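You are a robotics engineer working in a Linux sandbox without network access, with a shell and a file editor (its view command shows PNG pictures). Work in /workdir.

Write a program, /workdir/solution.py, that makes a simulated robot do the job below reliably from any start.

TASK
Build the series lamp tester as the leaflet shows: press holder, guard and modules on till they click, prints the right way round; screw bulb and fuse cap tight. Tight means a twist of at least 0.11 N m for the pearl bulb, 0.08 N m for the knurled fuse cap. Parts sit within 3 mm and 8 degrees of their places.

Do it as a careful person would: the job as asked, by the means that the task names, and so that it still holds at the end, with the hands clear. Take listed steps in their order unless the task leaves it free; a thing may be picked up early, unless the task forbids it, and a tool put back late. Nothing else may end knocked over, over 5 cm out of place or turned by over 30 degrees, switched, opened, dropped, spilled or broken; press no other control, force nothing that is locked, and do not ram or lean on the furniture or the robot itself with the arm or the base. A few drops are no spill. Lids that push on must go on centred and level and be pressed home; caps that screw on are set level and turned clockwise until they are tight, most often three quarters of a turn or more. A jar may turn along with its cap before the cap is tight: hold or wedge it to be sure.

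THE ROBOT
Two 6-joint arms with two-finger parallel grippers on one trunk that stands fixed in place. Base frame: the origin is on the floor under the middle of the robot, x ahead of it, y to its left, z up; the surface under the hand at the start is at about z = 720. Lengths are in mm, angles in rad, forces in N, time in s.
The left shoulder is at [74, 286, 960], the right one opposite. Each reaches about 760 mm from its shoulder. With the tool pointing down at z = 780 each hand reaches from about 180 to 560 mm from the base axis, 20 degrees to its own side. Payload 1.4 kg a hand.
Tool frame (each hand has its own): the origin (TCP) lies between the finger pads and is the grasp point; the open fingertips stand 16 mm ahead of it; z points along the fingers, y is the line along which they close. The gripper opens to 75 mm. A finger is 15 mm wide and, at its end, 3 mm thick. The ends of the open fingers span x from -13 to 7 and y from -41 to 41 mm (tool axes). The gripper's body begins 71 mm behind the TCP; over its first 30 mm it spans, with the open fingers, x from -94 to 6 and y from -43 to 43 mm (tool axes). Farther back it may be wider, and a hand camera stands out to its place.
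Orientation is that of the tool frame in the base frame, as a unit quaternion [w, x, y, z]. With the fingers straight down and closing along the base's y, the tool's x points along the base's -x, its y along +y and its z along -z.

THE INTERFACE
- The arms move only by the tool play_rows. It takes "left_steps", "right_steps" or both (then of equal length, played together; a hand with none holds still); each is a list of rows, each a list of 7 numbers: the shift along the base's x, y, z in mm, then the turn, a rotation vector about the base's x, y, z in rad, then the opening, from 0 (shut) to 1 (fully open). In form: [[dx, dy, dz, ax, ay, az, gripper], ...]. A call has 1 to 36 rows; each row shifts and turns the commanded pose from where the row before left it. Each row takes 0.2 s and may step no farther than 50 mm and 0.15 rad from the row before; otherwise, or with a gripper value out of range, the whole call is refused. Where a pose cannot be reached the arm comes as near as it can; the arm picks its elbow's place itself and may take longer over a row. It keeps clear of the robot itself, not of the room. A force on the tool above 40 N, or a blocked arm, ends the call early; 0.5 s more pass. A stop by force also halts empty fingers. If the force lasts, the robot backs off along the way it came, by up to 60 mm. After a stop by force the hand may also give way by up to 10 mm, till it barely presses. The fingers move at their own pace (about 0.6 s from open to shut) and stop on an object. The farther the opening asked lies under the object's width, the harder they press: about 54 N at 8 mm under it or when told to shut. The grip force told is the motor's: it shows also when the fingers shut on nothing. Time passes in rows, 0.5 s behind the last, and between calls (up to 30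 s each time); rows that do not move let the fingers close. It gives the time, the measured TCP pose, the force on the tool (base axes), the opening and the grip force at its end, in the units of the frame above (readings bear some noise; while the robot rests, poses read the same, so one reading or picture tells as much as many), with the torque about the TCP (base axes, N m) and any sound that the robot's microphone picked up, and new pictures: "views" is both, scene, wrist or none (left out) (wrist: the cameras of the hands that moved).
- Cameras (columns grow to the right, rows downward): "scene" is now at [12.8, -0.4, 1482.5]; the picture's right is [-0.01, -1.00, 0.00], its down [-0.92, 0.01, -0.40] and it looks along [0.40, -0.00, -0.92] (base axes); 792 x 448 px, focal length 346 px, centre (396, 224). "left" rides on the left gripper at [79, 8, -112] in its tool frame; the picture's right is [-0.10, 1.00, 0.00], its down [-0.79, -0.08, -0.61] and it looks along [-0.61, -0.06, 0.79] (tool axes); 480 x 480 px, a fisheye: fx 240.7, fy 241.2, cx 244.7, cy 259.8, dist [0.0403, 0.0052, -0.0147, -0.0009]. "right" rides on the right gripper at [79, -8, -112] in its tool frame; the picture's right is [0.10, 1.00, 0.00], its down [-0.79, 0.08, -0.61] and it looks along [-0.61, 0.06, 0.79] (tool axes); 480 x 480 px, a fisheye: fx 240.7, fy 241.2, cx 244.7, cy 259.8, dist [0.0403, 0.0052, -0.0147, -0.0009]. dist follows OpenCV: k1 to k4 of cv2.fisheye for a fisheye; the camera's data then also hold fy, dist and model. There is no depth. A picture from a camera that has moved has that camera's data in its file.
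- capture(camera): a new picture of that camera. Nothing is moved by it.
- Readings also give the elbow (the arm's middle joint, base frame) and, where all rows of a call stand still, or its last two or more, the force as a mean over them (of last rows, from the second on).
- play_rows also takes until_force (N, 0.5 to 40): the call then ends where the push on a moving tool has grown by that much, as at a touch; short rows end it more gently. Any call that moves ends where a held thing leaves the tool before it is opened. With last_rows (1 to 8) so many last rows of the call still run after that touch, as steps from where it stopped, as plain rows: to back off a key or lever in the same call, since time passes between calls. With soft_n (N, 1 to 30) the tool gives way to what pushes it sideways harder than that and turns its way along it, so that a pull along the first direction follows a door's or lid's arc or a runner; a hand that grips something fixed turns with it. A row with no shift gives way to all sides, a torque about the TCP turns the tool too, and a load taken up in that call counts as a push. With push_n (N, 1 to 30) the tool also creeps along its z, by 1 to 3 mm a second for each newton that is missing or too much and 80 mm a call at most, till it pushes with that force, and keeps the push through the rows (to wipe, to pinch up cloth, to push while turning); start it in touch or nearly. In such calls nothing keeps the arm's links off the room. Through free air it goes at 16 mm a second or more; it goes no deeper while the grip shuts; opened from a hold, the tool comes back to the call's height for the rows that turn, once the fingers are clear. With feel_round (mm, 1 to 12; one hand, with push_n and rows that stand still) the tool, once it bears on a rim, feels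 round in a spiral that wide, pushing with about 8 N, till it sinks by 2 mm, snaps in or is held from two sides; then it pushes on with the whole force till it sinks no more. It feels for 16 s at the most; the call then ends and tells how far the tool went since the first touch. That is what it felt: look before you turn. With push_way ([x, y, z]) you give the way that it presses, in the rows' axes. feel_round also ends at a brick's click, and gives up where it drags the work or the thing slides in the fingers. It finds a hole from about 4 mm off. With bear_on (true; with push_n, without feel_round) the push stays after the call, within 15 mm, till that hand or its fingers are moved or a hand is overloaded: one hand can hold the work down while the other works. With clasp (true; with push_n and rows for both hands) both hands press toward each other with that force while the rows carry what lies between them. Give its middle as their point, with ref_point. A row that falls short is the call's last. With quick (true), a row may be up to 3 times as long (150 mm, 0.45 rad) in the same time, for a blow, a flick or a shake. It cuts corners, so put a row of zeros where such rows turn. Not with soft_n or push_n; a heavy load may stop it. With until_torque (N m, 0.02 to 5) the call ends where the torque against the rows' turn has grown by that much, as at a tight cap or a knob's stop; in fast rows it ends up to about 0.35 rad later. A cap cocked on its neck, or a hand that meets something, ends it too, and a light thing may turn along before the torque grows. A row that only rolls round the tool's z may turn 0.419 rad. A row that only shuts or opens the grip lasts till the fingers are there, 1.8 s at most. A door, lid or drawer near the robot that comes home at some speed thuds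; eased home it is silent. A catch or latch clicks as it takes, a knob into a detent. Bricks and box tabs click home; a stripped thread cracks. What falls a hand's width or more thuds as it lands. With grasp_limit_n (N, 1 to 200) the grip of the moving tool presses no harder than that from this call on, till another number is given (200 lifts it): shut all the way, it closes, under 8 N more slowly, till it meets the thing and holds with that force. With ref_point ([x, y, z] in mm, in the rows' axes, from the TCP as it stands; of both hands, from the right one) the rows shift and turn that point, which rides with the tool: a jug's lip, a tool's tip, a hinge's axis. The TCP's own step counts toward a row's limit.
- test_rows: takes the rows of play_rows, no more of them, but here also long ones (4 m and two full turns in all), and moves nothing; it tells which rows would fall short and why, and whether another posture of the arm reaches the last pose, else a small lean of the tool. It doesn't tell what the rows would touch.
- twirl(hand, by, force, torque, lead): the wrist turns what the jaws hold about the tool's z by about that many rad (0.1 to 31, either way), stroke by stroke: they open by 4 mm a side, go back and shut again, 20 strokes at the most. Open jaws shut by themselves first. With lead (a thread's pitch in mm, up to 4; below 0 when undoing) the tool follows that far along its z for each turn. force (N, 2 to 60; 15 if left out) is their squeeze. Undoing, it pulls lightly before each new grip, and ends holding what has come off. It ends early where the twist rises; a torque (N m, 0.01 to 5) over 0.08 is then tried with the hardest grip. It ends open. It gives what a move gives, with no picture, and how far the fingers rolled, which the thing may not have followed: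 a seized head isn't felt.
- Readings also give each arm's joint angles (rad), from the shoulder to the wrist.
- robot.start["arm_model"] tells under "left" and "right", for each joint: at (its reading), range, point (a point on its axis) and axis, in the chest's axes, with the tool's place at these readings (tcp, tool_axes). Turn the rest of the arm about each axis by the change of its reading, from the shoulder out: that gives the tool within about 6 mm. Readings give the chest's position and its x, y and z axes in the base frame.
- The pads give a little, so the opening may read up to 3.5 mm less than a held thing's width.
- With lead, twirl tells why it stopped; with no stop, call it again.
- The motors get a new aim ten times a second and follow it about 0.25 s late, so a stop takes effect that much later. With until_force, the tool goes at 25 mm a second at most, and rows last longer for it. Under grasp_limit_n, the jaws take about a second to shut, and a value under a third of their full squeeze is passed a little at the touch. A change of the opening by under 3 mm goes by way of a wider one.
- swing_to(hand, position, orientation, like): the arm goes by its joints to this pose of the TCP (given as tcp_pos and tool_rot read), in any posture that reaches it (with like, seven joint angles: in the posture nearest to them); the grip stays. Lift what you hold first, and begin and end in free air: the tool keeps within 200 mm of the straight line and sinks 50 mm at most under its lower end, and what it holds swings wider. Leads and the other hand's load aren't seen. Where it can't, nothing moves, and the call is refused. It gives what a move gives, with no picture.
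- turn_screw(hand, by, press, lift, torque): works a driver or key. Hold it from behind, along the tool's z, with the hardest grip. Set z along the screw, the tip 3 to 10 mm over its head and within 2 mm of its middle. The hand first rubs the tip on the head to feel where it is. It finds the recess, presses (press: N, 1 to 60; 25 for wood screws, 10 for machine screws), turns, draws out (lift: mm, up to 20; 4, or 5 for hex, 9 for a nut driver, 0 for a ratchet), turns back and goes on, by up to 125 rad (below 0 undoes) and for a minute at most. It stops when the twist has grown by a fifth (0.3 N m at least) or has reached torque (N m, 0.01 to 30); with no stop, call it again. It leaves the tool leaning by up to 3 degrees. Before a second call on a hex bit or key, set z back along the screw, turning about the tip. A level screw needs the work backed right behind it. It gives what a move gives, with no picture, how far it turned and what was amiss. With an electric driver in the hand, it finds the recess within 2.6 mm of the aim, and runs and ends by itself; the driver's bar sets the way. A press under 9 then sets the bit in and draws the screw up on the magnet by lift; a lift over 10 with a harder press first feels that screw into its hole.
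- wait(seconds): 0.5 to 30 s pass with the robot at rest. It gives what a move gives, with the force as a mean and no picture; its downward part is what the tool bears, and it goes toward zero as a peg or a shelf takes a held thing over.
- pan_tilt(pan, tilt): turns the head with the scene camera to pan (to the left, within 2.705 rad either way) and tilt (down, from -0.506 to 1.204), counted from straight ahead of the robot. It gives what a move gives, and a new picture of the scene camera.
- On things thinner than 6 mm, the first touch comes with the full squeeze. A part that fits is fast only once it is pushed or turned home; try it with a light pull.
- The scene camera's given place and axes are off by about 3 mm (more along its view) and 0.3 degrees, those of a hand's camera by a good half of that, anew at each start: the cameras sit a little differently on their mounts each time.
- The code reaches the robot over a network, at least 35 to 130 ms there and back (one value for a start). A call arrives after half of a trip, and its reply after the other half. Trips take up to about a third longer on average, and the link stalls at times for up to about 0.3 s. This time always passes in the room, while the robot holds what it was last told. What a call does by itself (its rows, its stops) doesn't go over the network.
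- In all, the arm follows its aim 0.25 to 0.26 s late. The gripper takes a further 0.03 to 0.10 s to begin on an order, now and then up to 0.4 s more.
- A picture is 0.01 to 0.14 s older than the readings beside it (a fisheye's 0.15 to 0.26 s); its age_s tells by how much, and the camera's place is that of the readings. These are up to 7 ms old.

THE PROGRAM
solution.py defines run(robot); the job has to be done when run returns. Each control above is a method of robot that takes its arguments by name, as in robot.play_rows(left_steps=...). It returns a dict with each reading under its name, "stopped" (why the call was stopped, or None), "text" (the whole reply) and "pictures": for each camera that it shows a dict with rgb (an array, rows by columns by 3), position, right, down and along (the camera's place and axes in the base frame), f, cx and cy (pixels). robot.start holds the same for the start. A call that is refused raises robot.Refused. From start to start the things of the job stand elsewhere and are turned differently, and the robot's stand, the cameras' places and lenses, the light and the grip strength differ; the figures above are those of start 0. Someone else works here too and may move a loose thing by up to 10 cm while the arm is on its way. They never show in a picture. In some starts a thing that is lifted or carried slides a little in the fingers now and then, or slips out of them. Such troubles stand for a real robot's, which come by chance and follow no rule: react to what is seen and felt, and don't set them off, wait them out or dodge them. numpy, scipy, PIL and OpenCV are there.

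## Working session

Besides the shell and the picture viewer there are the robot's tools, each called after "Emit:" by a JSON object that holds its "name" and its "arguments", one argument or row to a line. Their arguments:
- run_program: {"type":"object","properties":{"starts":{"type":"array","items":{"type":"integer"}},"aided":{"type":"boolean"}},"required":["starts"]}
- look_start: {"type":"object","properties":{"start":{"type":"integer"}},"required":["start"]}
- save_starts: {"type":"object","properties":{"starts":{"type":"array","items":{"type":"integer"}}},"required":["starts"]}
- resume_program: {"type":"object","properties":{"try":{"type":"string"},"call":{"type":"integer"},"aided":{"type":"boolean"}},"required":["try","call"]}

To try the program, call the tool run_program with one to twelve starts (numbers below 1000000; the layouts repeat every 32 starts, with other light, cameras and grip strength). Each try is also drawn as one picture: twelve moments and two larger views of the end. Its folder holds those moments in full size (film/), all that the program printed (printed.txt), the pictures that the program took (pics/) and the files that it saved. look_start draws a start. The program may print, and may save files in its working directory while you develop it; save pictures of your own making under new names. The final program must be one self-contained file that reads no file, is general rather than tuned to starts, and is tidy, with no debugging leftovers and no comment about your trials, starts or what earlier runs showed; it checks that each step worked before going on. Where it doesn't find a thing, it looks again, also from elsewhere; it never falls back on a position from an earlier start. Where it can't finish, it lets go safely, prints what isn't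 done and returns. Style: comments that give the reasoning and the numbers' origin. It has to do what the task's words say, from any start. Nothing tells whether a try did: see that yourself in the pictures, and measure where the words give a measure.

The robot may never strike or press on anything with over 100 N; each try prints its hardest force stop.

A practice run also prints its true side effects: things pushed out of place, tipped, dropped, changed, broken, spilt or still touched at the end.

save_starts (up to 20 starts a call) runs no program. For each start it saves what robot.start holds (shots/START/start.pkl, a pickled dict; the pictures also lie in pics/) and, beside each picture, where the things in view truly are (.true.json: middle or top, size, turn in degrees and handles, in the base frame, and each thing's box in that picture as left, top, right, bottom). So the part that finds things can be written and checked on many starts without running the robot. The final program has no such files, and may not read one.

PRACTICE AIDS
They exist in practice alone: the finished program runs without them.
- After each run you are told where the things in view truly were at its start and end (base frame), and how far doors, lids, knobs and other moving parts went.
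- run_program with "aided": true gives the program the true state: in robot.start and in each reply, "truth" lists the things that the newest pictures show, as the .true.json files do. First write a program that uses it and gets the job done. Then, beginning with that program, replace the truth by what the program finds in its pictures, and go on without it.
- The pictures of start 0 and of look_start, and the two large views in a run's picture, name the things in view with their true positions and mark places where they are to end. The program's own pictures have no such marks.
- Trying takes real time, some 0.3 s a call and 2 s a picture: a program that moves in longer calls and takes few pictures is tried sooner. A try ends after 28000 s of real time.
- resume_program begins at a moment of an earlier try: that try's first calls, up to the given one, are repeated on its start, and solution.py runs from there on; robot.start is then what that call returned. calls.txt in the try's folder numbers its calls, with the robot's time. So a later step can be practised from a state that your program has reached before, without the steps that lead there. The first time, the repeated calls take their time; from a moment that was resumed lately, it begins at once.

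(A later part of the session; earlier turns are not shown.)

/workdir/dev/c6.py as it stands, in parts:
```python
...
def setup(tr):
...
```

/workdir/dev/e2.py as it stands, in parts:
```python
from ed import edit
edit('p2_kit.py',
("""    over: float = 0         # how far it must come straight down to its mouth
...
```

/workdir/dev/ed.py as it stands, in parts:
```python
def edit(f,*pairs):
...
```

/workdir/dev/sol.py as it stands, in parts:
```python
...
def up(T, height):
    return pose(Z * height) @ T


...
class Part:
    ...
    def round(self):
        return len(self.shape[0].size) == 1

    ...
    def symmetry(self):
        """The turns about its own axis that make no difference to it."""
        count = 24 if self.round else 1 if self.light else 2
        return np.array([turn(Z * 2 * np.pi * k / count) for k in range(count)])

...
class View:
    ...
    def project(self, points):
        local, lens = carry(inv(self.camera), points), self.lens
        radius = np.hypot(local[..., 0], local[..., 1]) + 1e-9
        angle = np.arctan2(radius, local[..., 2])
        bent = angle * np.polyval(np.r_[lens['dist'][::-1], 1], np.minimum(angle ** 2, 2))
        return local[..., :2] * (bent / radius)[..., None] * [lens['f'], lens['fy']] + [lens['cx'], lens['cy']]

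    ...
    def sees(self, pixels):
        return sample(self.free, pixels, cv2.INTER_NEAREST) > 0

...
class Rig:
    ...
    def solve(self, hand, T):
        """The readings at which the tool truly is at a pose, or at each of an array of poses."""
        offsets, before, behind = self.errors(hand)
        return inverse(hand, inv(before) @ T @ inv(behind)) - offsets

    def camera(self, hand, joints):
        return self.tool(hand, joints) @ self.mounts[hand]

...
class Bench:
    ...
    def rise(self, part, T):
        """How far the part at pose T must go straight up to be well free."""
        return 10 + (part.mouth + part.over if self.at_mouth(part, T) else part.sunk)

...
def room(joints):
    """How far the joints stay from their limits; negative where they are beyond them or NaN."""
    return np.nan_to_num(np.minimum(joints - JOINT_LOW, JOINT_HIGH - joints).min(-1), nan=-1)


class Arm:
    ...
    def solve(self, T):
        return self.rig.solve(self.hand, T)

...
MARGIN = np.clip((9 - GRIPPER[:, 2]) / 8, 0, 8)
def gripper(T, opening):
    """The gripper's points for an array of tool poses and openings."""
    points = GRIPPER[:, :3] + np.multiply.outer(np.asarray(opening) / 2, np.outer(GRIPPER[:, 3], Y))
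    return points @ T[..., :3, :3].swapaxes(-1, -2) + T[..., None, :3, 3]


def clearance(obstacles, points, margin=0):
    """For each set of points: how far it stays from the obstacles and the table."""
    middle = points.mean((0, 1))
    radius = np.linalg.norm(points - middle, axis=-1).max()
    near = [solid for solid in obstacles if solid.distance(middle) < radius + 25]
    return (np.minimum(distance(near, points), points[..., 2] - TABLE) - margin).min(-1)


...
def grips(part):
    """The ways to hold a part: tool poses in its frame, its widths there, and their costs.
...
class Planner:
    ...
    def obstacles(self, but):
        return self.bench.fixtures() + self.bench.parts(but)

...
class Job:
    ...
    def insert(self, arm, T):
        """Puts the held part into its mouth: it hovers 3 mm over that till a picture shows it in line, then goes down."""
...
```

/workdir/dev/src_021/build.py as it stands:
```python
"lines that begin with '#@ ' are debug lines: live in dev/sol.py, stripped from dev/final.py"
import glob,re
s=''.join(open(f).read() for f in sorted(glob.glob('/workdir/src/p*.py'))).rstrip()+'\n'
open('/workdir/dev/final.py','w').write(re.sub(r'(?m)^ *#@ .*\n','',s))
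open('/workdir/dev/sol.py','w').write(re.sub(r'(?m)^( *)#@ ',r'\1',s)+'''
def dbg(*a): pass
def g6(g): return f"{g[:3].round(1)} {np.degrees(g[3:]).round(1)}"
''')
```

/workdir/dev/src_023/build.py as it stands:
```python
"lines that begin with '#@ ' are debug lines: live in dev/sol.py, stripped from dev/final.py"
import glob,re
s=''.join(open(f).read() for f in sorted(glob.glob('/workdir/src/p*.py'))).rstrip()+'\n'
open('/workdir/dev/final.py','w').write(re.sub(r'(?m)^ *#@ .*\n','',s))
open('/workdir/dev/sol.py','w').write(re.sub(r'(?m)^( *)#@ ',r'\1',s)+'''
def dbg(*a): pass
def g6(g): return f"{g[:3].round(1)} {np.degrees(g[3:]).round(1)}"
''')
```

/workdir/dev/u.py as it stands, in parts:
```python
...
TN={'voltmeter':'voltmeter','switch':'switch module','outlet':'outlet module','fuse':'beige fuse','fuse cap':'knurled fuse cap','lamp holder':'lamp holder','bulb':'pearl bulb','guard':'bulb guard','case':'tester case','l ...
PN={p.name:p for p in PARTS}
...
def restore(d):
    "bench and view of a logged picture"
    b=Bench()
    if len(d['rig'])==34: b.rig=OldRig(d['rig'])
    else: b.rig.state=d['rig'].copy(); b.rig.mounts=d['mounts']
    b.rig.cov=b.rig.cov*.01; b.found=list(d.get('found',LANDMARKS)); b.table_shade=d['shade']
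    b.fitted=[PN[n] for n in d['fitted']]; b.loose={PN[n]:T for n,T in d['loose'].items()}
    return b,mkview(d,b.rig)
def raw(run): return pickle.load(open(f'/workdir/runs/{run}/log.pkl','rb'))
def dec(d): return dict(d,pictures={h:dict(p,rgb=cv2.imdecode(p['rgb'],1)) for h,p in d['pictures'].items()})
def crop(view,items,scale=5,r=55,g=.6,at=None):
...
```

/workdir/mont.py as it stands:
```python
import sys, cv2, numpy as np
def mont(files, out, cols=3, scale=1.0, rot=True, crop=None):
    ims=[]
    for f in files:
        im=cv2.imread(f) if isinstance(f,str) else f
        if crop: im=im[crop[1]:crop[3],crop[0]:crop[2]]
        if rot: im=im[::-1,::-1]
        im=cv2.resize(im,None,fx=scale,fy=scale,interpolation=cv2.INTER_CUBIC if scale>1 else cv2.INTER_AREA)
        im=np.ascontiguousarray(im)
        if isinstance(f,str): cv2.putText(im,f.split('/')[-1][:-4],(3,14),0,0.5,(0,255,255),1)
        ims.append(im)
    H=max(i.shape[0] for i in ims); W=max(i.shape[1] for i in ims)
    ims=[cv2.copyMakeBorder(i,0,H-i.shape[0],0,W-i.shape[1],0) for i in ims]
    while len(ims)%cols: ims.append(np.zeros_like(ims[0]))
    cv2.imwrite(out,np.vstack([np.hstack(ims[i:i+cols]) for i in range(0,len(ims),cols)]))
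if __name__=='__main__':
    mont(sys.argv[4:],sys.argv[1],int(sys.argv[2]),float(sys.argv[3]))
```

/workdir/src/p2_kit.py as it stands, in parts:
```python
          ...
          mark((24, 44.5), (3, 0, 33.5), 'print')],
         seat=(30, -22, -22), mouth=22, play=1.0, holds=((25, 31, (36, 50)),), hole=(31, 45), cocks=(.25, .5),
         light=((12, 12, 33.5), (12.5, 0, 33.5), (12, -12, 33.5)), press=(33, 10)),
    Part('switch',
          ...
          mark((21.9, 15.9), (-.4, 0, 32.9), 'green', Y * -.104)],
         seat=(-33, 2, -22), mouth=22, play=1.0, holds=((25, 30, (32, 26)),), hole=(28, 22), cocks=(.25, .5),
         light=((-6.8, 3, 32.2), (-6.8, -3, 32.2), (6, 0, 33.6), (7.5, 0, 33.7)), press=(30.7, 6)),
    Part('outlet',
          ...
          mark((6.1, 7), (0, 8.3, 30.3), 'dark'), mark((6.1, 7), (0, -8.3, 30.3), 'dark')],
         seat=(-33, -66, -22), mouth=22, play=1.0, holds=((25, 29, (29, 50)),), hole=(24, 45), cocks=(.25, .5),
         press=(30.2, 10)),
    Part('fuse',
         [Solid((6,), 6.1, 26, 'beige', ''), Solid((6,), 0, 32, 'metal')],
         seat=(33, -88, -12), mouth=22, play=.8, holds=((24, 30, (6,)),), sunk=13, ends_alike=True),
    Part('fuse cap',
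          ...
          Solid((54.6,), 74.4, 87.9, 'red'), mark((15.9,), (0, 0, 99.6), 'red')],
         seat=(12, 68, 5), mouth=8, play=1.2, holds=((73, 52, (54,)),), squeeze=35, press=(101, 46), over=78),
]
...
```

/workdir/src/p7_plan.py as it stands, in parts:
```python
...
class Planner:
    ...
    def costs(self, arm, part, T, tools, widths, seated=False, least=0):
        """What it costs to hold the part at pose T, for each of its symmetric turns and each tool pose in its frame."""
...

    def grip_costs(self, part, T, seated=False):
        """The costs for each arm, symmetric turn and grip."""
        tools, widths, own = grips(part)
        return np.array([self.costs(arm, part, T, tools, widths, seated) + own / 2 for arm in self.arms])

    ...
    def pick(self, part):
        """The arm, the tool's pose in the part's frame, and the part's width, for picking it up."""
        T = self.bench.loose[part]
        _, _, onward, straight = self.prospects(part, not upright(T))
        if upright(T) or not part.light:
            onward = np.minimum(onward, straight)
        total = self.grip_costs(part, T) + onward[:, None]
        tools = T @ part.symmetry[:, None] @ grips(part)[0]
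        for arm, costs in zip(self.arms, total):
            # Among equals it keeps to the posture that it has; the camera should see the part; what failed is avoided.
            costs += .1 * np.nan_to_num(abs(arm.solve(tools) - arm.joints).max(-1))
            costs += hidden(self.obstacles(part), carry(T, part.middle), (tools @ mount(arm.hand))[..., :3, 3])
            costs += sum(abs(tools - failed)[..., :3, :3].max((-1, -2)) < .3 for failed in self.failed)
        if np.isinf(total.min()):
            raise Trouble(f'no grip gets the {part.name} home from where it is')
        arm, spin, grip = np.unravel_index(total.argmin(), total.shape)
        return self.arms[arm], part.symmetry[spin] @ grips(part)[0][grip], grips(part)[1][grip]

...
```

Emit:
{"name": "run_program", "arguments": {
  "starts": [224,227,230,231,232,233,234,235],
  "aided": true
}}

```text
start 224: the program ran to its end; ended at 924 s after 321 calls; force stops 0; side effects: none; picture: runs/024_start224/film.png
truly, at the start (base frame, mm): voltmeter middle [668.0, -50.0, 737.0], turned 41.0 degrees; switch module middle [572.0, -214.0, 754.0], turned -93.0 degrees; outlet module middle [478.0, -294.0, 751.0], turned -93.0 degrees; knurled fuse cap middle [437.0, -143.0, 731.0], turned 81.0 degrees; lamp holder middle [423.0, 413.0, 773.0], turned -97.0 degrees; pearl bulb middle [459.0, 196.0, 757.0], turned -4.0 degrees; bulb guard middle [508.0, 363.0, 794.0], turned -97.0 degrees; module pad middle [525.0, -256.0, 728.0], turned -93.0 degrees; lamp parts pad middle [463.0, 368.0, 732.0], turned -97.0 degrees; tester case middle [515.0, 0.0, 750.0], turned -90.0 degrees
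truly, at the end (base frame, mm): beige fuse middle [469.0, -203.0, 739.0], turned -93.0 degrees; voltmeter middle [545.0, -22.0, 765.0], turned -90.0 degrees; switch module middle [482.0, 2.0, 766.0], turned -90.0 degrees; outlet module middle [482.0, -66.0, 763.0], turned -90.0 degrees; knurled fuse cap middle [437.0, -143.0, 731.0], turned 81.0 degrees; lamp holder middle [423.0, 413.0, 773.0], turned -97.0 degrees; pearl bulb middle [459.0, 196.0, 757.0], turned -4.0 degrees; bulb guard middle [508.0, 363.0, 794.0], turned -97.0 degrees; lamp parts pad middle [463.0, 368.0, 732.0], turned -97.0 degrees; module pad middle [525.0, -256.0, 728.0], turned -93.0 degrees
fitted 3

start 227: the program ran to its end; ended at 548 s after 189 calls; force stops 0; side effects: none; picture: runs/024_start227/film.png
truly, at the start (base frame, mm): beige fuse middle [403.0, -174.0, 739.0], turned -105.0 degrees; voltmeter middle [486.0, -284.0, 753.0], turned -105.0 degrees; switch module middle [502.0, -205.0, 754.0], turned -105.0 degrees; outlet module middle [393.0, -264.0, 751.0], turned -105.0 degrees; knurled fuse cap middle [346.0, -97.0, 731.0], turned 41.0 degrees; lamp holder middle [412.0, 418.0, 773.0], turned -72.0 degrees; pearl bulb middle [343.0, 219.0, 757.0], turned 132.0 degrees; bulb guard middle [510.0, 407.0, 794.0], turned -72.0 degrees; module pad middle [447.0, -237.0, 728.0], turned -105.0 degrees; tester case middle [465.0, 0.0, 750.0], turned -90.0 degrees; lamp parts pad middle [467.0, 393.0, 732.0], turned -72.0 degrees; lamp tester leaflet middle [760.0, -81.0, 853.0], turned -98.0 degrees
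truly, at the end (base frame, mm): voltmeter middle [486.0, -284.0, 753.0], turned -105.0 degrees; switch module middle [502.0, -205.0, 754.0], turned -105.0 degrees; outlet module middle [393.0, -264.0, 751.0], turned -105.0 degrees; knurled fuse cap middle [498.0, -88.0, 785.0], turned -16.0 degrees; lamp holder middle [412.0, 418.0, 773.0], turned -72.0 degrees; pearl bulb middle [343.0, 219.0, 757.0], turned 132.0 degrees; bulb guard middle [510.0, 407.0, 794.0], turned -72.0 degrees; lamp parts pad middle [467.0, 393.0, 732.0], turned -72.0 degrees; module pad middle [447.0, -237.0, 728.0], turned -105.0 degrees
fitted 2

start 230: the program ran to its end; ended at 670 s after 228 calls; force stops 0; side effects: none; picture: runs/024_start230/film.png
truly, at the start (base frame, mm): voltmeter middle [542.0, -279.0, 753.0], turned -89.0 degrees; switch module middle [535.0, -199.0, 754.0], turned -89.0 degrees; outlet module middle [447.0, -286.0, 751.0], turned -89.0 degrees; knurled fuse cap middle [401.0, -95.0, 731.0], turned -90.0 degrees; lamp holder middle [461.0, 406.0, 773.0], turned -93.0 degrees; pearl bulb middle [399.0, 236.0, 757.0], turned -93.0 degrees; bulb guard middle [549.0, 361.0, 794.0], turned -93.0 degrees; tester case middle [515.0, 0.0, 750.0], turned -90.0 degrees; lamp parts pad middle [504.0, 363.0, 732.0], turned -93.0 degrees; module pad middle [491.0, -245.0, 728.0], turned -89.0 degrees
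truly, at the end (base frame, mm): beige fuse middle [432.0, -196.0, 739.0], turned -89.0 degrees; voltmeter middle [545.0, -22.0, 765.0], turned -90.0 degrees; switch module middle [482.0, 2.0, 766.0], turned -90.0 degrees; outlet module middle [482.0, -66.0, 764.0], turned 90.0 degrees; knurled fuse cap middle [401.0, -95.0, 731.0], turned -90.0 degrees; lamp holder middle [461.0, 406.0, 773.0], turned -93.0 degrees; pearl bulb middle [399.0, 236.0, 757.0], turned -93.0 degrees; bulb guard middle [549.0, 361.0, 794.0], turned -93.0 degrees; lamp parts pad middle [504.0, 363.0, 732.0], turned -93.0 degrees; module pad middle [491.0, -245.0, 728.0], turned -89.0 degrees
fitted 3

start 231: the program ran to its end; ended at 788 s after 250 calls; force stops 0; side effects: none; picture: runs/024_start231/film.png
truly, at the start (base frame, mm): beige fuse middle [462.0, -200.0, 739.0], turned -90.0 degrees; voltmeter middle [402.0, -128.0, 737.0], turned 109.0 degrees; switch module middle [565.0, -205.0, 754.0], turned -90.0 degrees; outlet module middle [475.0, -290.0, 751.0], turned -90.0 degrees; knurled fuse cap middle [379.0, -203.0, 731.0], turned 167.0 degrees; lamp holder middle [486.0, 435.0, 773.0], turned -76.0 degrees; pearl bulb middle [598.0, 177.0, 757.0], turned -56.0 degrees; bulb guard middle [582.0, 418.0, 794.0], turned -76.0 degrees; lamp parts pad middle [539.0, 407.0, 732.0], turned -76.0 degrees
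truly, at the end (base frame, mm): beige fuse middle [462.0, -200.0, 739.0], turned -90.0 degrees; voltmeter middle [545.0, -22.0, 765.0], turned -90.0 degrees; switch module middle [482.0, 2.0, 766.0], turned -90.0 degrees; outlet module middle [491.0, -139.0, 735.0], turned -13.0 degrees; knurled fuse cap middle [379.0, -203.0, 731.0], turned 167.0 degrees; lamp holder middle [486.0, 435.0, 773.0], turned -76.0 degrees; pearl bulb middle [598.0, 177.0, 757.0], turned -56.0 degrees; bulb guard middle [582.0, 418.0, 794.0], turned -76.0 degrees; lamp parts pad middle [539.0, 407.0, 732.0], turned -76.0 degrees; module pad middle [520.0, -250.0, 728.0], turned -90.0 degrees
fitted 2

start 232: the program ran to its end; ended at 565 s after 170 calls; force stops 0; side effects: none; picture: runs/024_start232/film.png
truly, at the start (base frame, mm): beige fuse middle [389.0, -323.0, 739.0], turned -89.0 degrees; voltmeter middle [331.0, -242.0, 737.0], turned 177.0 degrees; switch module middle [492.0, -326.0, 754.0], turned -89.0 degrees; outlet module middle [404.0, -413.0, 751.0], turned -89.0 degrees; knurled fuse cap middle [597.0, -237.0, 731.0], turned 70.0 degrees; lamp holder middle [368.0, 286.0, 773.0], turned -123.0 degrees; pearl bulb middle [609.0, 58.0, 757.0], turned 90.0 degrees; bulb guard middle [421.0, 203.0, 794.0], turned -123.0 degrees; module pad middle [448.0, -372.0, 728.0], turned -89.0 degrees; lamp parts pad middle [383.0, 228.0, 732.0], turned -123.0 degrees; tester case middle [465.0, -150.0, 750.0], turned -90.0 degrees
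truly, at the end (base frame, mm): beige fuse middle [469.0, -275.0, 723.0], turned -62.0 degrees; voltmeter middle [331.0, -242.0, 737.0], turned 177.0 degrees; switch module middle [492.0, -326.0, 754.0], turned -89.0 degrees; outlet module middle [404.0, -413.0, 751.0], turned -89.0 degrees; knurled fuse cap middle [597.0, -237.0, 731.0], turned 70.0 degrees; lamp holder middle [368.0, 286.0, 773.0], turned -123.0 degrees; pearl bulb middle [609.0, 58.0, 757.0], turned 90.0 degrees; bulb guard middle [421.0, 203.0, 794.0], turned -123.0 degrees; module pad middle [448.0, -372.0, 728.0], turned -89.0 degrees; lamp parts pad middle [383.0, 228.0, 732.0], turned -123.0 degrees; tester case middle [465.0, -150.0, 750.0], turned -90.0 degrees
fitted 0

start 233: the program ran to its end; ended at 492 s after 165 calls; force stops 0; side effects: none; picture: runs/024_start233/film.png
truly, at the start (base frame, mm): voltmeter middle [659.0, -484.0, 753.0], turned -100.0 degrees; switch module middle [669.0, -404.0, 754.0], turned -100.0 degrees; outlet module middle [565.0, -472.0, 751.0], turned -100.0 degrees; knurled fuse cap middle [465.0, -342.0, 731.0], turned -28.0 degrees; lamp holder middle [464.0, 194.0, 773.0], turned -78.0 degrees; pearl bulb middle [382.0, -142.0, 757.0], turned 79.0 degrees; bulb guard middle [561.0, 174.0, 794.0], turned -78.0 degrees; module pad middle [616.0, -440.0, 728.0], turned -100.0 degrees; lamp parts pad middle [517.0, 165.0, 732.0], turned -78.0 degrees; tester case middle [615.0, -200.0, 750.0], turned -90.0 degrees
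truly, at the end (base frame, mm): voltmeter middle [659.0, -483.0, 753.0], turned -100.0 degrees; switch module middle [668.0, -404.0, 754.0], turned -100.0 degrees; outlet module middle [564.0, -472.0, 751.0], turned -100.0 degrees; knurled fuse cap middle [648.0, -288.0, 785.0], turned -66.0 degrees; lamp holder middle [464.0, 194.0, 773.0], turned -78.0 degrees; pearl bulb middle [382.0, -142.0, 757.0], turned 79.0 degrees; bulb guard middle [561.0, 174.0, 794.0], turned -78.0 degrees; lamp parts pad middle [517.0, 165.0, 732.0], turned -78.0 degrees; module pad middle [616.0, -440.0, 728.0], turned -100.0 degrees; tester case middle [615.0, -200.0, 750.0], turned -90.0 degrees
fitted 2

start 234: the program ran to its end; ended at 766 s after 249 calls; force stops 0; side effects: none; picture: runs/024_start234/film.png
truly, at the start (base frame, mm): voltmeter middle [567.0, -291.0, 753.0], turned -88.0 degrees; switch module middle [559.0, -211.0, 754.0], turned -88.0 degrees; outlet module middle [368.0, -263.0, 735.0], turned -44.0 degrees; knurled fuse cap middle [377.0, 24.0, 731.0], turned 35.0 degrees; lamp holder middle [481.0, 339.0, 773.0], turned -82.0 degrees; pearl bulb middle [383.0, 297.0, 757.0], turned -27.0 degrees; bulb guard middle [576.0, 312.0, 794.0], turned -82.0 degrees; module pad middle [516.0, -257.0, 728.0], turned -88.0 degrees; tester case middle [515.0, 0.0, 750.0], turned -90.0 degrees; lamp parts pad middle [531.0, 306.0, 732.0], turned -82.0 degrees
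truly, at the end (base frame, mm): beige fuse middle [456.0, -209.0, 739.0], turned -88.0 degrees; voltmeter middle [567.0, -291.0, 753.0], turned -88.0 degrees; switch module middle [559.0, -211.0, 754.0], turned -88.0 degrees; outlet module middle [368.0, -263.0, 735.0], turned -44.0 degrees; knurled fuse cap middle [377.0, 24.0, 731.0], turned 35.0 degrees; lamp holder middle [527.0, 68.0, 781.0], turned -146.0 degrees; pearl bulb middle [527.0, 68.0, 823.0], turned -146.0 degrees; bulb guard middle [667.0, 290.0, 747.0], turned -25.0 degrees; lamp parts pad middle [531.0, 306.0, 732.0], turned -82.0 degrees; module pad middle [516.0, -257.0, 728.0], turned -88.0 degrees
fitted 2

start 235: the program ran to its end; ended at 726 s after 233 calls; force stops 0; side effects: none; picture: runs/024_start235/film.png
truly, at the start (base frame, mm): voltmeter middle [414.0, -238.0, 737.0], turned 18.0 degrees; switch module middle [600.0, -184.0, 754.0], turned -90.0 degrees; outlet module middle [510.0, -270.0, 751.0], turned -90.0 degrees; knurled fuse cap middle [458.0, 55.0, 731.0], turned -134.0 degrees; lamp holder middle [531.0, 386.0, 773.0], turned -91.0 degrees; pearl bulb middle [424.0, 352.0, 757.0], turned -167.0 degrees; bulb guard middle [621.0, 345.0, 794.0], turned -91.0 degrees; tester case middle [565.0, 0.0, 750.0], turned -90.0 degrees; lamp parts pad middle [576.0, 345.0, 732.0], turned -91.0 degrees
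truly, at the end (base frame, mm): beige fuse middle [497.0, -180.0, 739.0], turned -90.0 degrees; voltmeter middle [414.0, -238.0, 737.0], turned 18.0 degrees; switch module middle [600.0, -184.0, 754.0], turned -90.0 degrees; outlet module middle [510.0, -270.0, 751.0], turned -90.0 degrees; knurled fuse cap middle [458.0, 55.0, 731.0], turned -134.0 degrees; lamp holder middle [577.0, 68.0, 781.0], turned 46.0 degrees; pearl bulb middle [577.0, 68.0, 823.0], turned 94.0 degrees; bulb guard middle [577.0, 68.0, 826.0], turned -90.0 degrees; lamp parts pad middle [576.0, 345.0, 732.0], turned -91.0 degrees; module pad middle [555.0, -230.0, 728.0], turned -90.0 degrees
fitted 3
```

```bash
cd /workdir; cat > dev/sum.sh <<'E'
#!/bin/sh
for d in /workdir/runs/$1_start*; do echo == ${d##*/}; grep -E "TROUBLE|DROP|STUCK|FITTED|GIVEN|DONE|looking again|stopped| to  False|by its mouth|Error" $d/dbg.txt | grep -v "torque grew\|on purpose" | cut -c1-130; done
E
chmod +x dev/sum.sh; dev/sum.sh 024
```

```text
== 024_start224
30 t90 to  False [ 340. -300.  720.] [0. 0. 1.] 
31 t96 DROP voltmeter [ 569. -119.  798.] | true [ 26. -95.  41.] yaw 102 tilt 13
60 t210 to  False [ 340. -300.  720.] [0. 0. 1.] 
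FITTED voltmeter
106 t336 DROP switch [493. -26. 805.] | true [ 11. -26.  58.] yaw 0 tilt 3
137 t456 to  False [320. 240. 720.] [0. 0. 1.] 
FITTED switch
203 t612 DROP outlet [481. -66. 773.] | true [-2.  0. 24.] yaw 0 tilt 0
226 t673 close outlet 0.31 by its mouth | err [10.8  0.1 10.8] yaw 0 tilt 45/45
TROUBLE a pose is out of reach
255 t768 to  False [ 340. -300.  720.] [0. 0. 1.] 
305 t894 STUCK outlet [ 2.2  2.9 22.6] [ 0.7 -3.2  0.3] | true [ 1.  3. 21.] yaw 0 tilt 3
FITTED outlet
DONE 3 sim 924.3 wall 2055 cpu 482 MB 319
== 024_start227
32 t90 DROP fuse [ 477. -106.  801.] | true [-20. -19.  43.] yaw -74 tilt 1
FITTED fuse
91 t254 DROP fuse cap [387. -93. 794.] | true [-111.   -6.   22.] yaw 114 tilt 0
the fuse cap is not between the fingers; looking again
FITTED fuse cap
DONE 2 sim 548.4 wall 1288 cpu 228 MB 300
== 024_start230
33 t98 DROP voltmeter [ 541. -169.  799.] | true [  -5. -145.   51.] yaw 1 tilt 1
65 t215 to  False [ 320. -317.  742.] [ 0.  -1.   0.1] 
85 t310 to  False [340. 120. 720.] [0. 0. 1.] 
FITTED voltmeter
130 t425 DROP switch [481.   3. 772.] | true [-1.  0. 24.] yaw 0 tilt 1
FITTED switch
171 t525 DROP outlet [ 474. -101.  796.] | true [ -6. -37.  47.] yaw 152 tilt 4
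FITTED outlet
DONE 3 sim 669.8 wall 1618 cpu 370 MB 306
== 024_start231
FITTED voltmeter
56 t171 DROP switch [484.   2. 808.] | true [ 2.  1. 60.] yaw 0 tilt 1
93 t277 close switch 0.29 by its mouth | err [6.7 0.2 6.6] yaw 0 tilt 29/41
102 t350 to  False [ 340. -300.  720.] [0. 0. 1.] 
FITTED switch
156 t490 DROP outlet [ 475. -156.  791.] | true [ -4. -92.  40.] yaw 107 tilt 4
TROUBLE no grip gets the outlet home from where it is
TROUBLE no grip gets the outlet home from where it is
TROUBLE no grip gets the outlet home from where it is
TROUBLE no grip gets the outlet home from where it is
TROUBLE no grip gets the outlet home from where it is
GIVEN UP outlet
DONE 2 sim 788.3 wall 1656 cpu 407 MB 314
== 024_start232
31 t86 DROP fuse [ 418. -299.  792.] | true [-81. -60.  33.] yaw 18 tilt 1
79 t216 close fuse 0.12 by its mouth | err [-13.8  -9.    3.9] yaw -177 tilt 90/90
TROUBLE no grip gets the fuse home from where it is
101 t305 close fuse 0.12 by its mouth | err [-13.7  -8.4   3.9] yaw 175 tilt 90/90
TROUBLE no grip gets the fuse home from where it is
123 t390 close fuse 0.13 by its mouth | err [-13.7  -8.8   3.9] yaw 104 tilt 90/90
TROUBLE no grip gets the fuse home from where it is
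144 t470 close fuse 0.13 by its mouth | err [-13.1 -10.7   4. ] yaw -134 tilt 90/90
TROUBLE no grip gets the fuse home from where it is
169 t554 close fuse 0.12 by its mouth | err [14.4  5.1  3.9] yaw -154 tilt 90/90
TROUBLE no grip gets the fuse home from where it is
GIVEN UP fuse
DONE 0 sim 565.4 wall 1453 cpu 377 MB 307
== 024_start233
34 t94 DROP fuse [ 650. -288.  806.] | true [-1.  2. 49.] yaw -52 tilt 1
FITTED fuse
66 t192 DROP fuse cap [ 508. -325.  792.] | true [-138.  -40.   19.] yaw 77 tilt 3
FITTED fuse cap
DONE 2 sim 491.7 wall 1208 cpu 226 MB 292
== 024_start234
34 t105 DROP lamp holder [481. 313. 780.] | true [-48. 244.  27.] yaw 4 tilt 1
FITTED lamp holder
FITTED bulb
157 t466 DROP guard [530.  84. 879.] | true [  7.  15. 104.] yaw -61 tilt 3
TROUBLE no grip gets the guard home from where it is
TROUBLE no grip gets the guard home from where it is
TROUBLE no grip gets the guard home from where it is
TROUBLE no grip gets the guard home from where it is
TROUBLE no grip gets the guard home from where it is
GIVEN UP guard
DONE 2 sim 765.9 wall 1807 cpu 459 MB 319
== 024_start235
34 t100 DROP lamp holder [554. 161. 785.] | true [-22.  88.  31.] yaw 10 tilt 3
FITTED lamp holder
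86 t290 DROP bulb [488. 226. 804.] | true [-84. 160.  15.] yaw -115 tilt 5
FITTED bulb
189 t602 DROP guard [617. 346. 791.] | true [ 41. 277.  15.] yaw -1 tilt 1
FITTED guard
DONE 3 sim 726.3 wall 1735 cpu 395 MB 308
```

```bash
cd /workdir/runs; grep -l "" 0*/printed.txt | wc -l; grep -H "slipped out\|left the tool" 0*/dbg.txt 0*/printed.txt | cut -c1-150 | grep -v "did not get there"; ls | cut -c1-3 | uniq -c | tr '\n' ' '
```

```text
86
018_start41/dbg.txt:   [115 fetch] stopped in row 2 (right hand): the held thing left the tool; the commanded pose is now the measured one ['stopped i
018_start41/dbg.txt:the outlet slipped out of the fingers; looking again
018_start45/dbg.txt:   [309 set_down] stopped in row 22 (left hand): the held thing left the tool; the commanded pose is now the measured one ['stoppe
018_start45/dbg.txt:the lamp holder slipped out of the fingers; looking again
023_start229/dbg.txt:   [96 survey] stopped in row 3 (left hand): the held thing left the tool; the commanded pose is now the measured one ['stopped i
012_start2/printed.txt:   [12 ] stopped in row 9 (left hand): the held thing left the tool; the commanded pose is now the measured one ['stopped in ro
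012_start23/printed.txt:   [187 turn] stopped in row 7 (right hand): the held thing left the tool; the commanded pose is now the measured one ['stoppe
012_start3/printed.txt:   [180 turn] stopped in row 7 (left hand): the held thing left the tool; the commanded pose is now the measured one ['stopped 
      1 003       1 004       1 005       4 006       2 007       2 008       1 009       4 010       4 011       4 012      12 013      12 014       4 015       4 016       3 017       8 018      12 019       8 020       8 021       8 022       8 023       8 024 
```

```bash
cd /workdir/dev; cat > y4.py <<'E'
from u import *
ims=[]
for run,name in (('024_start231','outlet'),('024_start232','fuse'),('024_start234','guard')):
    L=raw(run); tr={}
    for d in L:
        for t in d.get('truth') or []: tr[t['name']]=t
    t=tr[TN[name]]; print(run,{k:t[k] for k in ('centre','yaw','tilt','foot_top_z')},'leaflet',tr.get(TN['leaflet'],{}).get('centre'))
    best=[]
    for i,d in list(enumerate(L))[-25:]:
        if d['pictures'] and d['hand'] in d['pictures']:
            b,v=restore(dec(d)); p=np.array(t['centre'])
            if v.sees(v.project(p)): best.append((np.linalg.norm(v.camera[:3,3]-p),i))
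    i=min(best)[1]; b,v=restore(dec(L[i])); T=restore(dec([d for d in L if d['pictures']][-1]))[0].loose.get(PN[name]); 
    T=next((d['loose'][name] for d in L[::-1] if name in d.get('loose',{})),None)
    print(i,T if T is None else T.round(2)); ims.append(crop(v,[(PN[name].shape,T)] if T is not None else [],3,100,at=np.array(t['centre'])))
cv2.imwrite('/workdir/v/y4.png',np.hstack(ims))
E
python3 y4.py
```

```text
024_start231 {'centre': [491.0, -139.0, 735.0], 'yaw': -13.0, 'tilt': 180, 'foot_top_z': [720.0, 751.0]} leaflet [767.0, 115.0, 853.0]
229 [[  -0.22   -0.97    0.    491.88]
 [  -0.97    0.22    0.   -137.84]
 [  -0.     -0.     -1.    749.63]
 [   0.      0.      0.      1.  ]]
024_start232 {'centre': [469.0, -275.0, 723.0], 'yaw': -62.0, 'tilt': 90, 'foot_top_z': [719.0, 727.0]} leaflet [757.0, -91.0, 853.0]
168 [[  -0.      0.44   -0.9   483.48]
 [  -0.     -0.9    -0.44 -269.57]
 [  -1.      0.      0.    723.02]
 [   0.      0.      0.      1.  ]]
024_start234 {'centre': [667.0, 290.0, 747.0], 'yaw': -25.0, 'tilt': 90, 'foot_top_z': [710.0, 784.0]} leaflet [858.0, 119.0, 853.0]
235 [[ -0.     0.9   -0.44 690.35]
 [ -0.01  -0.44  -0.9  333.36]
 [ -1.     0.     0.01 745.91]
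 [  0.     0.     0.     1.  ]]
```

View /workdir/v/y4.png

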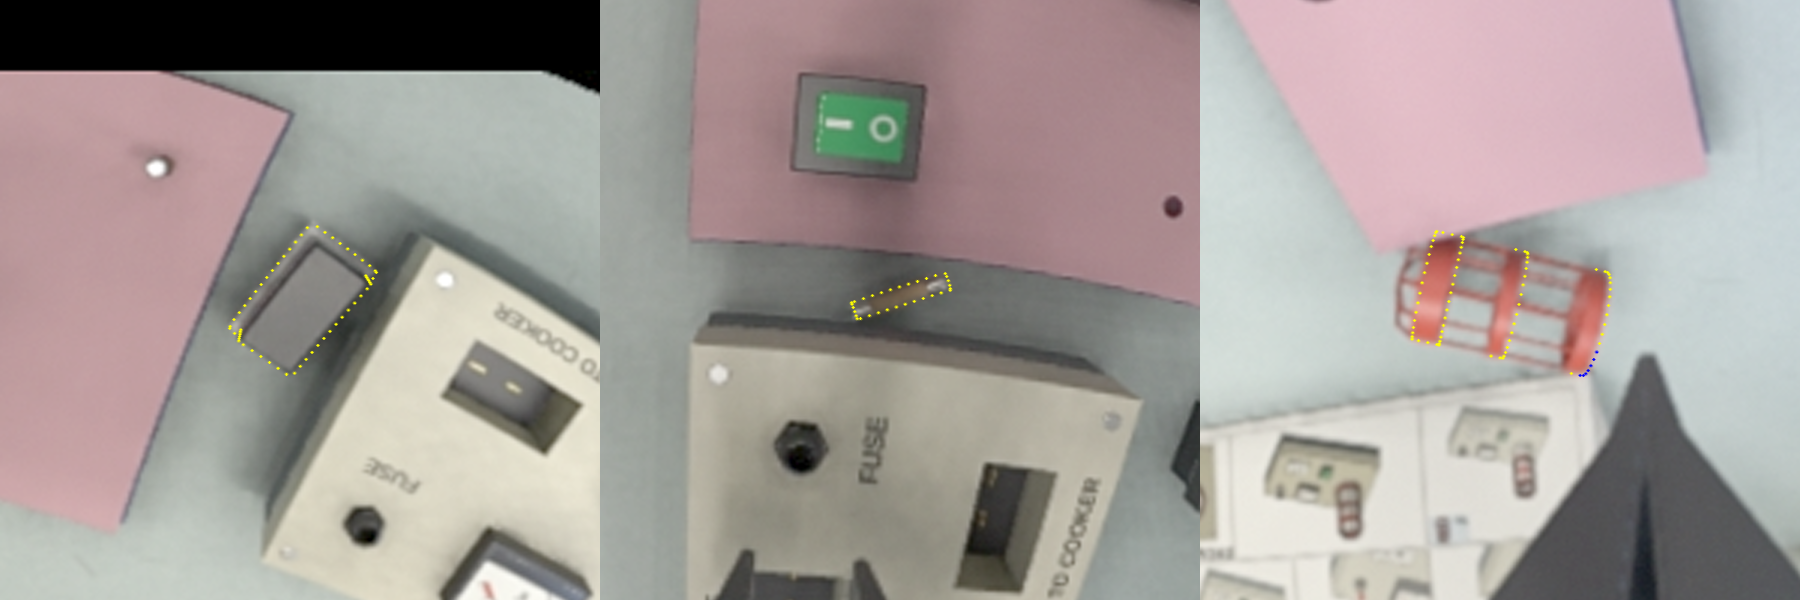

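```bash
cd /workdir/dev; cat > y5.py <<'E'
from u import *
import sol, c6
def state(run,name):
    L=raw(run); d=next(d for d in L[::-1] if name in d.get('loose',{})); p=[e for e in L if e['pictures']][-1]
    b0,_=restore(dec(dict(p,loose=d['loose'],rig=d['rig'])))
    b,pl=c6.setup({}); b0.rig; pl.bench=b0
    for a in pl.arms: a.rig=b0.rig
    return b0,pl,PN[name]
if __name__=='__main__':
  for run,name in (('024_start231','outlet'),('024_start232','fuse'),('024_start234','guard')):
    b,pl,p=state(run,name); T=b.loose[p]; tools,widths,own=grips(p)
    print(run,len(tools))
    for arm in pl.arms:
        tl=T@p.symmetry[:,None]@tools; j=arm.solve(tl)
        slack=np.minimum(room(j),room(arm.solve(up(tl,b.rise(p,T)))))
        tilt,slope=np.arccos(np.clip(-tl[...,2,2],-1,1)),tl[...,2,1]
        for sl in (.4,.55,.7):
            ok=(slack>.03)&(tilt<1.15)&(abs(slope)<sl)
            if not ok.any(): print(' ',arm.hand,sl,'none'); continue
            o=[]
            for spare in (14,10,6):
                cl=clearance(pl.obstacles(p),gripper(tl[ok],np.broadcast_to(widths,ok.shape)[ok]+spare),MARGIN); k=cl.argmax()
                o.append(f'spare {spare}: {cl.max():.1f} tilt {tilt[ok][k]:.2f} slope {slope[ok][k]:.2f}')
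            print(' ',arm.hand,sl,ok.sum(),*o,sep=' | ')
E
OPENBLAS_NUM_THREADS=1 python3 y5.py
```

```text
024_start231 240
  | left | 0.4 | 14 | spare 14: -13.0 tilt 0.95 slope 0.00 | spare 10: -13.0 tilt 0.95 slope 0.00 | spare 6: -12.4 tilt 0.95 slope 0.00
  | left | 0.55 | 14 | spare 14: -13.0 tilt 0.95 slope 0.00 | spare 10: -13.0 tilt 0.95 slope 0.00 | spare 6: -12.4 tilt 0.95 slope 0.00
  | left | 0.7 | 14 | spare 14: -13.0 tilt 0.95 slope 0.00 | spare 10: -13.0 tilt 0.95 slope 0.00 | spare 6: -12.4 tilt 0.95 slope 0.00
  | right | 0.4 | 63 | spare 14: 0.5 tilt 0.74 slope -0.00 | spare 10: 0.5 tilt 0.74 slope -0.00 | spare 6: 0.5 tilt 0.74 slope -0.00
  | right | 0.55 | 63 | spare 14: 0.5 tilt 0.74 slope -0.00 | spare 10: 0.5 tilt 0.74 slope -0.00 | spare 6: 0.5 tilt 0.74 slope -0.00
  | right | 0.7 | 63 | spare 14: 0.5 tilt 0.74 slope -0.00 | spare 10: 0.5 tilt 0.74 slope -0.00 | spare 6: 0.5 tilt 0.74 slope -0.00
024_start232 120
  left 0.4 none
  left 0.55 none
  left 0.7 none
  | right | 0.4 | 78 | spare 14: -9.3 tilt 0.52 slope -0.00 | spare 10: -8.2 tilt 0.94 slope -0.00 | spare 6: -6.6 tilt 0.73 slope -0.00
  | right | 0.55 | 126 | spare 14: -9.3 tilt 0.52 slope -0.00 | spare 10: -8.2 tilt 0.94 slope -0.00 | spare 6: -6.6 tilt 0.73 slope -0.00
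  | right | 0.7 | 126 | spare 14: -9.3 tilt 0.52 slope -0.00 | spare 10: -8.2 tilt 0.94 slope -0.00 | spare 6: -6.6 tilt 0.73 slope -0.00
024_start234 120
  | left | 0.4 | 44 | spare 14: -4.6 tilt 0.66 slope -0.26 | spare 10: -3.5 tilt 0.57 slope -0.26 | spare 6: -2.3 tilt 0.40 slope -0.26
  | left | 0.55 | 88 | spare 14: -4.6 tilt 0.66 slope -0.26 | spare 10: -3.5 tilt 0.57 slope -0.26 | spare 6: -2.3 tilt 0.40 slope -0.26
  | left | 0.7 | 88 | spare 14: -4.6 tilt 0.66 slope -0.26 | spare 10: -3.5 tilt 0.57 slope -0.26 | spare 6: -2.3 tilt 0.40 slope -0.26
  right 0.4 none
  right 0.55 none
  right 0.7 none
```

```bash
cd /workdir; cat > /tmp/e.py <<'E'
import sys; sys.path.insert(0,'/workdir/dev')
from ed import edit
edit('p2_kit.py',
("""holds=((25, 31, (36, 50)),), hole=(31, 45), cocks=(.25, .5),
         light""","""holds=((25, 31, (36, 50)), (6, 14, (29, 43.7))), hole=(31, 45),
         cocks=(.25, .5), light"""),
("""holds=((25, 30, (32, 26)),), hole=(28, 22), cocks=(.25, .5),
         light""","""holds=((25, 30, (32, 26)), (6, 14, (26, 20.5))), hole=(28, 22),
         cocks=(.25, .5, .75), light"""),
("""holds=((25, 29, (29, 50)),), hole=(24, 45), cocks=(.25, .5),
         press""","""holds=((25, 29, (29, 50)), (6, 14, (22.4, 43.5))), hole=(24, 45),
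         cocks=(.25, .5, .75), press"""),
("holds=((24, 30, (6,)),)","holds=((24, 30, (6,)), (8, 14, (6,)))"),
("holds=((73, 52, (54,)),), squeeze=35, press=(101, 46), over=78),","holds=((73, 52, (54,)), (41, 11, (54,))), squeeze=35,\n         press=(101, 46), over=78),"))
edit('p7_plan.py',
("def grip_costs(self, part, T, seated=False):","def grip_costs(self, part, T, seated=False, least=0):"),
("self.costs(arm, part, T, tools, widths, seated) + own / 2","self.costs(arm, part, T, tools, widths, seated, least) + own / 2"),
("        total = self.grip_costs(part, T) + onward[:, None]\n","        total = self.grip_costs(part, T, least=-2) + onward[:, None]       # T is only good to 2 mm\n"))
E
python3 /tmp/e.py && python3 src/build.py; cd dev; cat > y6.py <<'E'
from y5 import *
for run,name in (('024_start231','outlet'),('024_start232','fuse'),('024_start234','guard'),('023_start224','voltmeter'),('023_start227','fuse cap')):
    b,pl,p=state(run,name); t0=time.time()
    try: print(run,len(grips(p)[0]),c6.solve(b,pl,p),round(time.time()-t0),flush=True)
    except Trouble as e: print(run,e)
E
OPENBLAS_NUM_THREADS=1 timeout 570 python3 y6.py; awk '$1>=226 && $1<=256' ../runs/024_start224/dbg.txt | grep -v "survey" | cut -c1-160; grep -B6 "out of reach" ../runs/024_start224/dbg.txt | cut -c1-160
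```

```text
024_start231 368 R42@340,-120 R42>55@333,-287 R39>42 62
024_start232 no grip gets the fuse home from where it is
024_start234 240 L49>42 32
023_start224 724 R3@340,-317 R39>42@340,-300 R24 63
023_start227 120 L41>42/R11x1.8 3
226 t673 check outlet 0.40/78 merit 0.11 [-0.1  0.1  6.3] [-0.  -0.   0.2] | true [-3.  0.  7.] yaw 0 tilt 45
226 t673 close outlet 0.31 by its mouth | err [10.8  0.1 10.8] yaw 0 tilt 45/45
228 t696 close outlet 0.36 | err [7.8 0.8 6.2] yaw 1 tilt 29/45
231 t714 at outlet 0.73/154 moved [-0.7 -3.2 -0.2] [-0.3  1.9 -0.4] arm off [-0.5  3.1 -1.2] [ 0.3 -1.8  0.5] | err [ 7.1 -2.4  6.1] yaw 0 tilt 27/45
233 t717 width  right 48.8 tilt 32 
234 t718 to  True [481. -66. 748.] [0. 0. 1.] 
236 t730 in hand  0.78/101 [ 6.2 -1.3  1.2] [ -0.2 -17.3  -0.3] 
236 t730 offset outlet [ 5.4  1.3 45.5] [ -0.1 -17.4  -0.1] | true [ 1.  1. 41.] yaw 0 tilt 19
255 t768 to  False [ 340. -300.  720.] [0. 0. 1.] 
228 t696 close outlet 0.36 | err [7.8 0.8 6.2] yaw 1 tilt 29/45
231 t714 at outlet 0.73/154 moved [-0.7 -3.2 -0.2] [-0.3  1.9 -0.4] arm off [-0.5  3.1 -1.2] [ 0.3 -1.8  0.5] | err [ 7.1 -2.4  6.1] yaw 0 tilt 27/45
233 t717 width  right 48.8 tilt 32 
234 t718 to  True [481. -66. 748.] [0. 0. 1.] 
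236 t730 in hand  0.78/101 [ 6.2 -1.3  1.2] [ -0.2 -17.3  -0.3] 
236 t730 offset outlet [ 5.4  1.3 45.5] [ -0.1 -17.4  -0.1] | true [ 1.  1. 41.] yaw 0 tilt 19
TROUBLE a pose is out of reach
```

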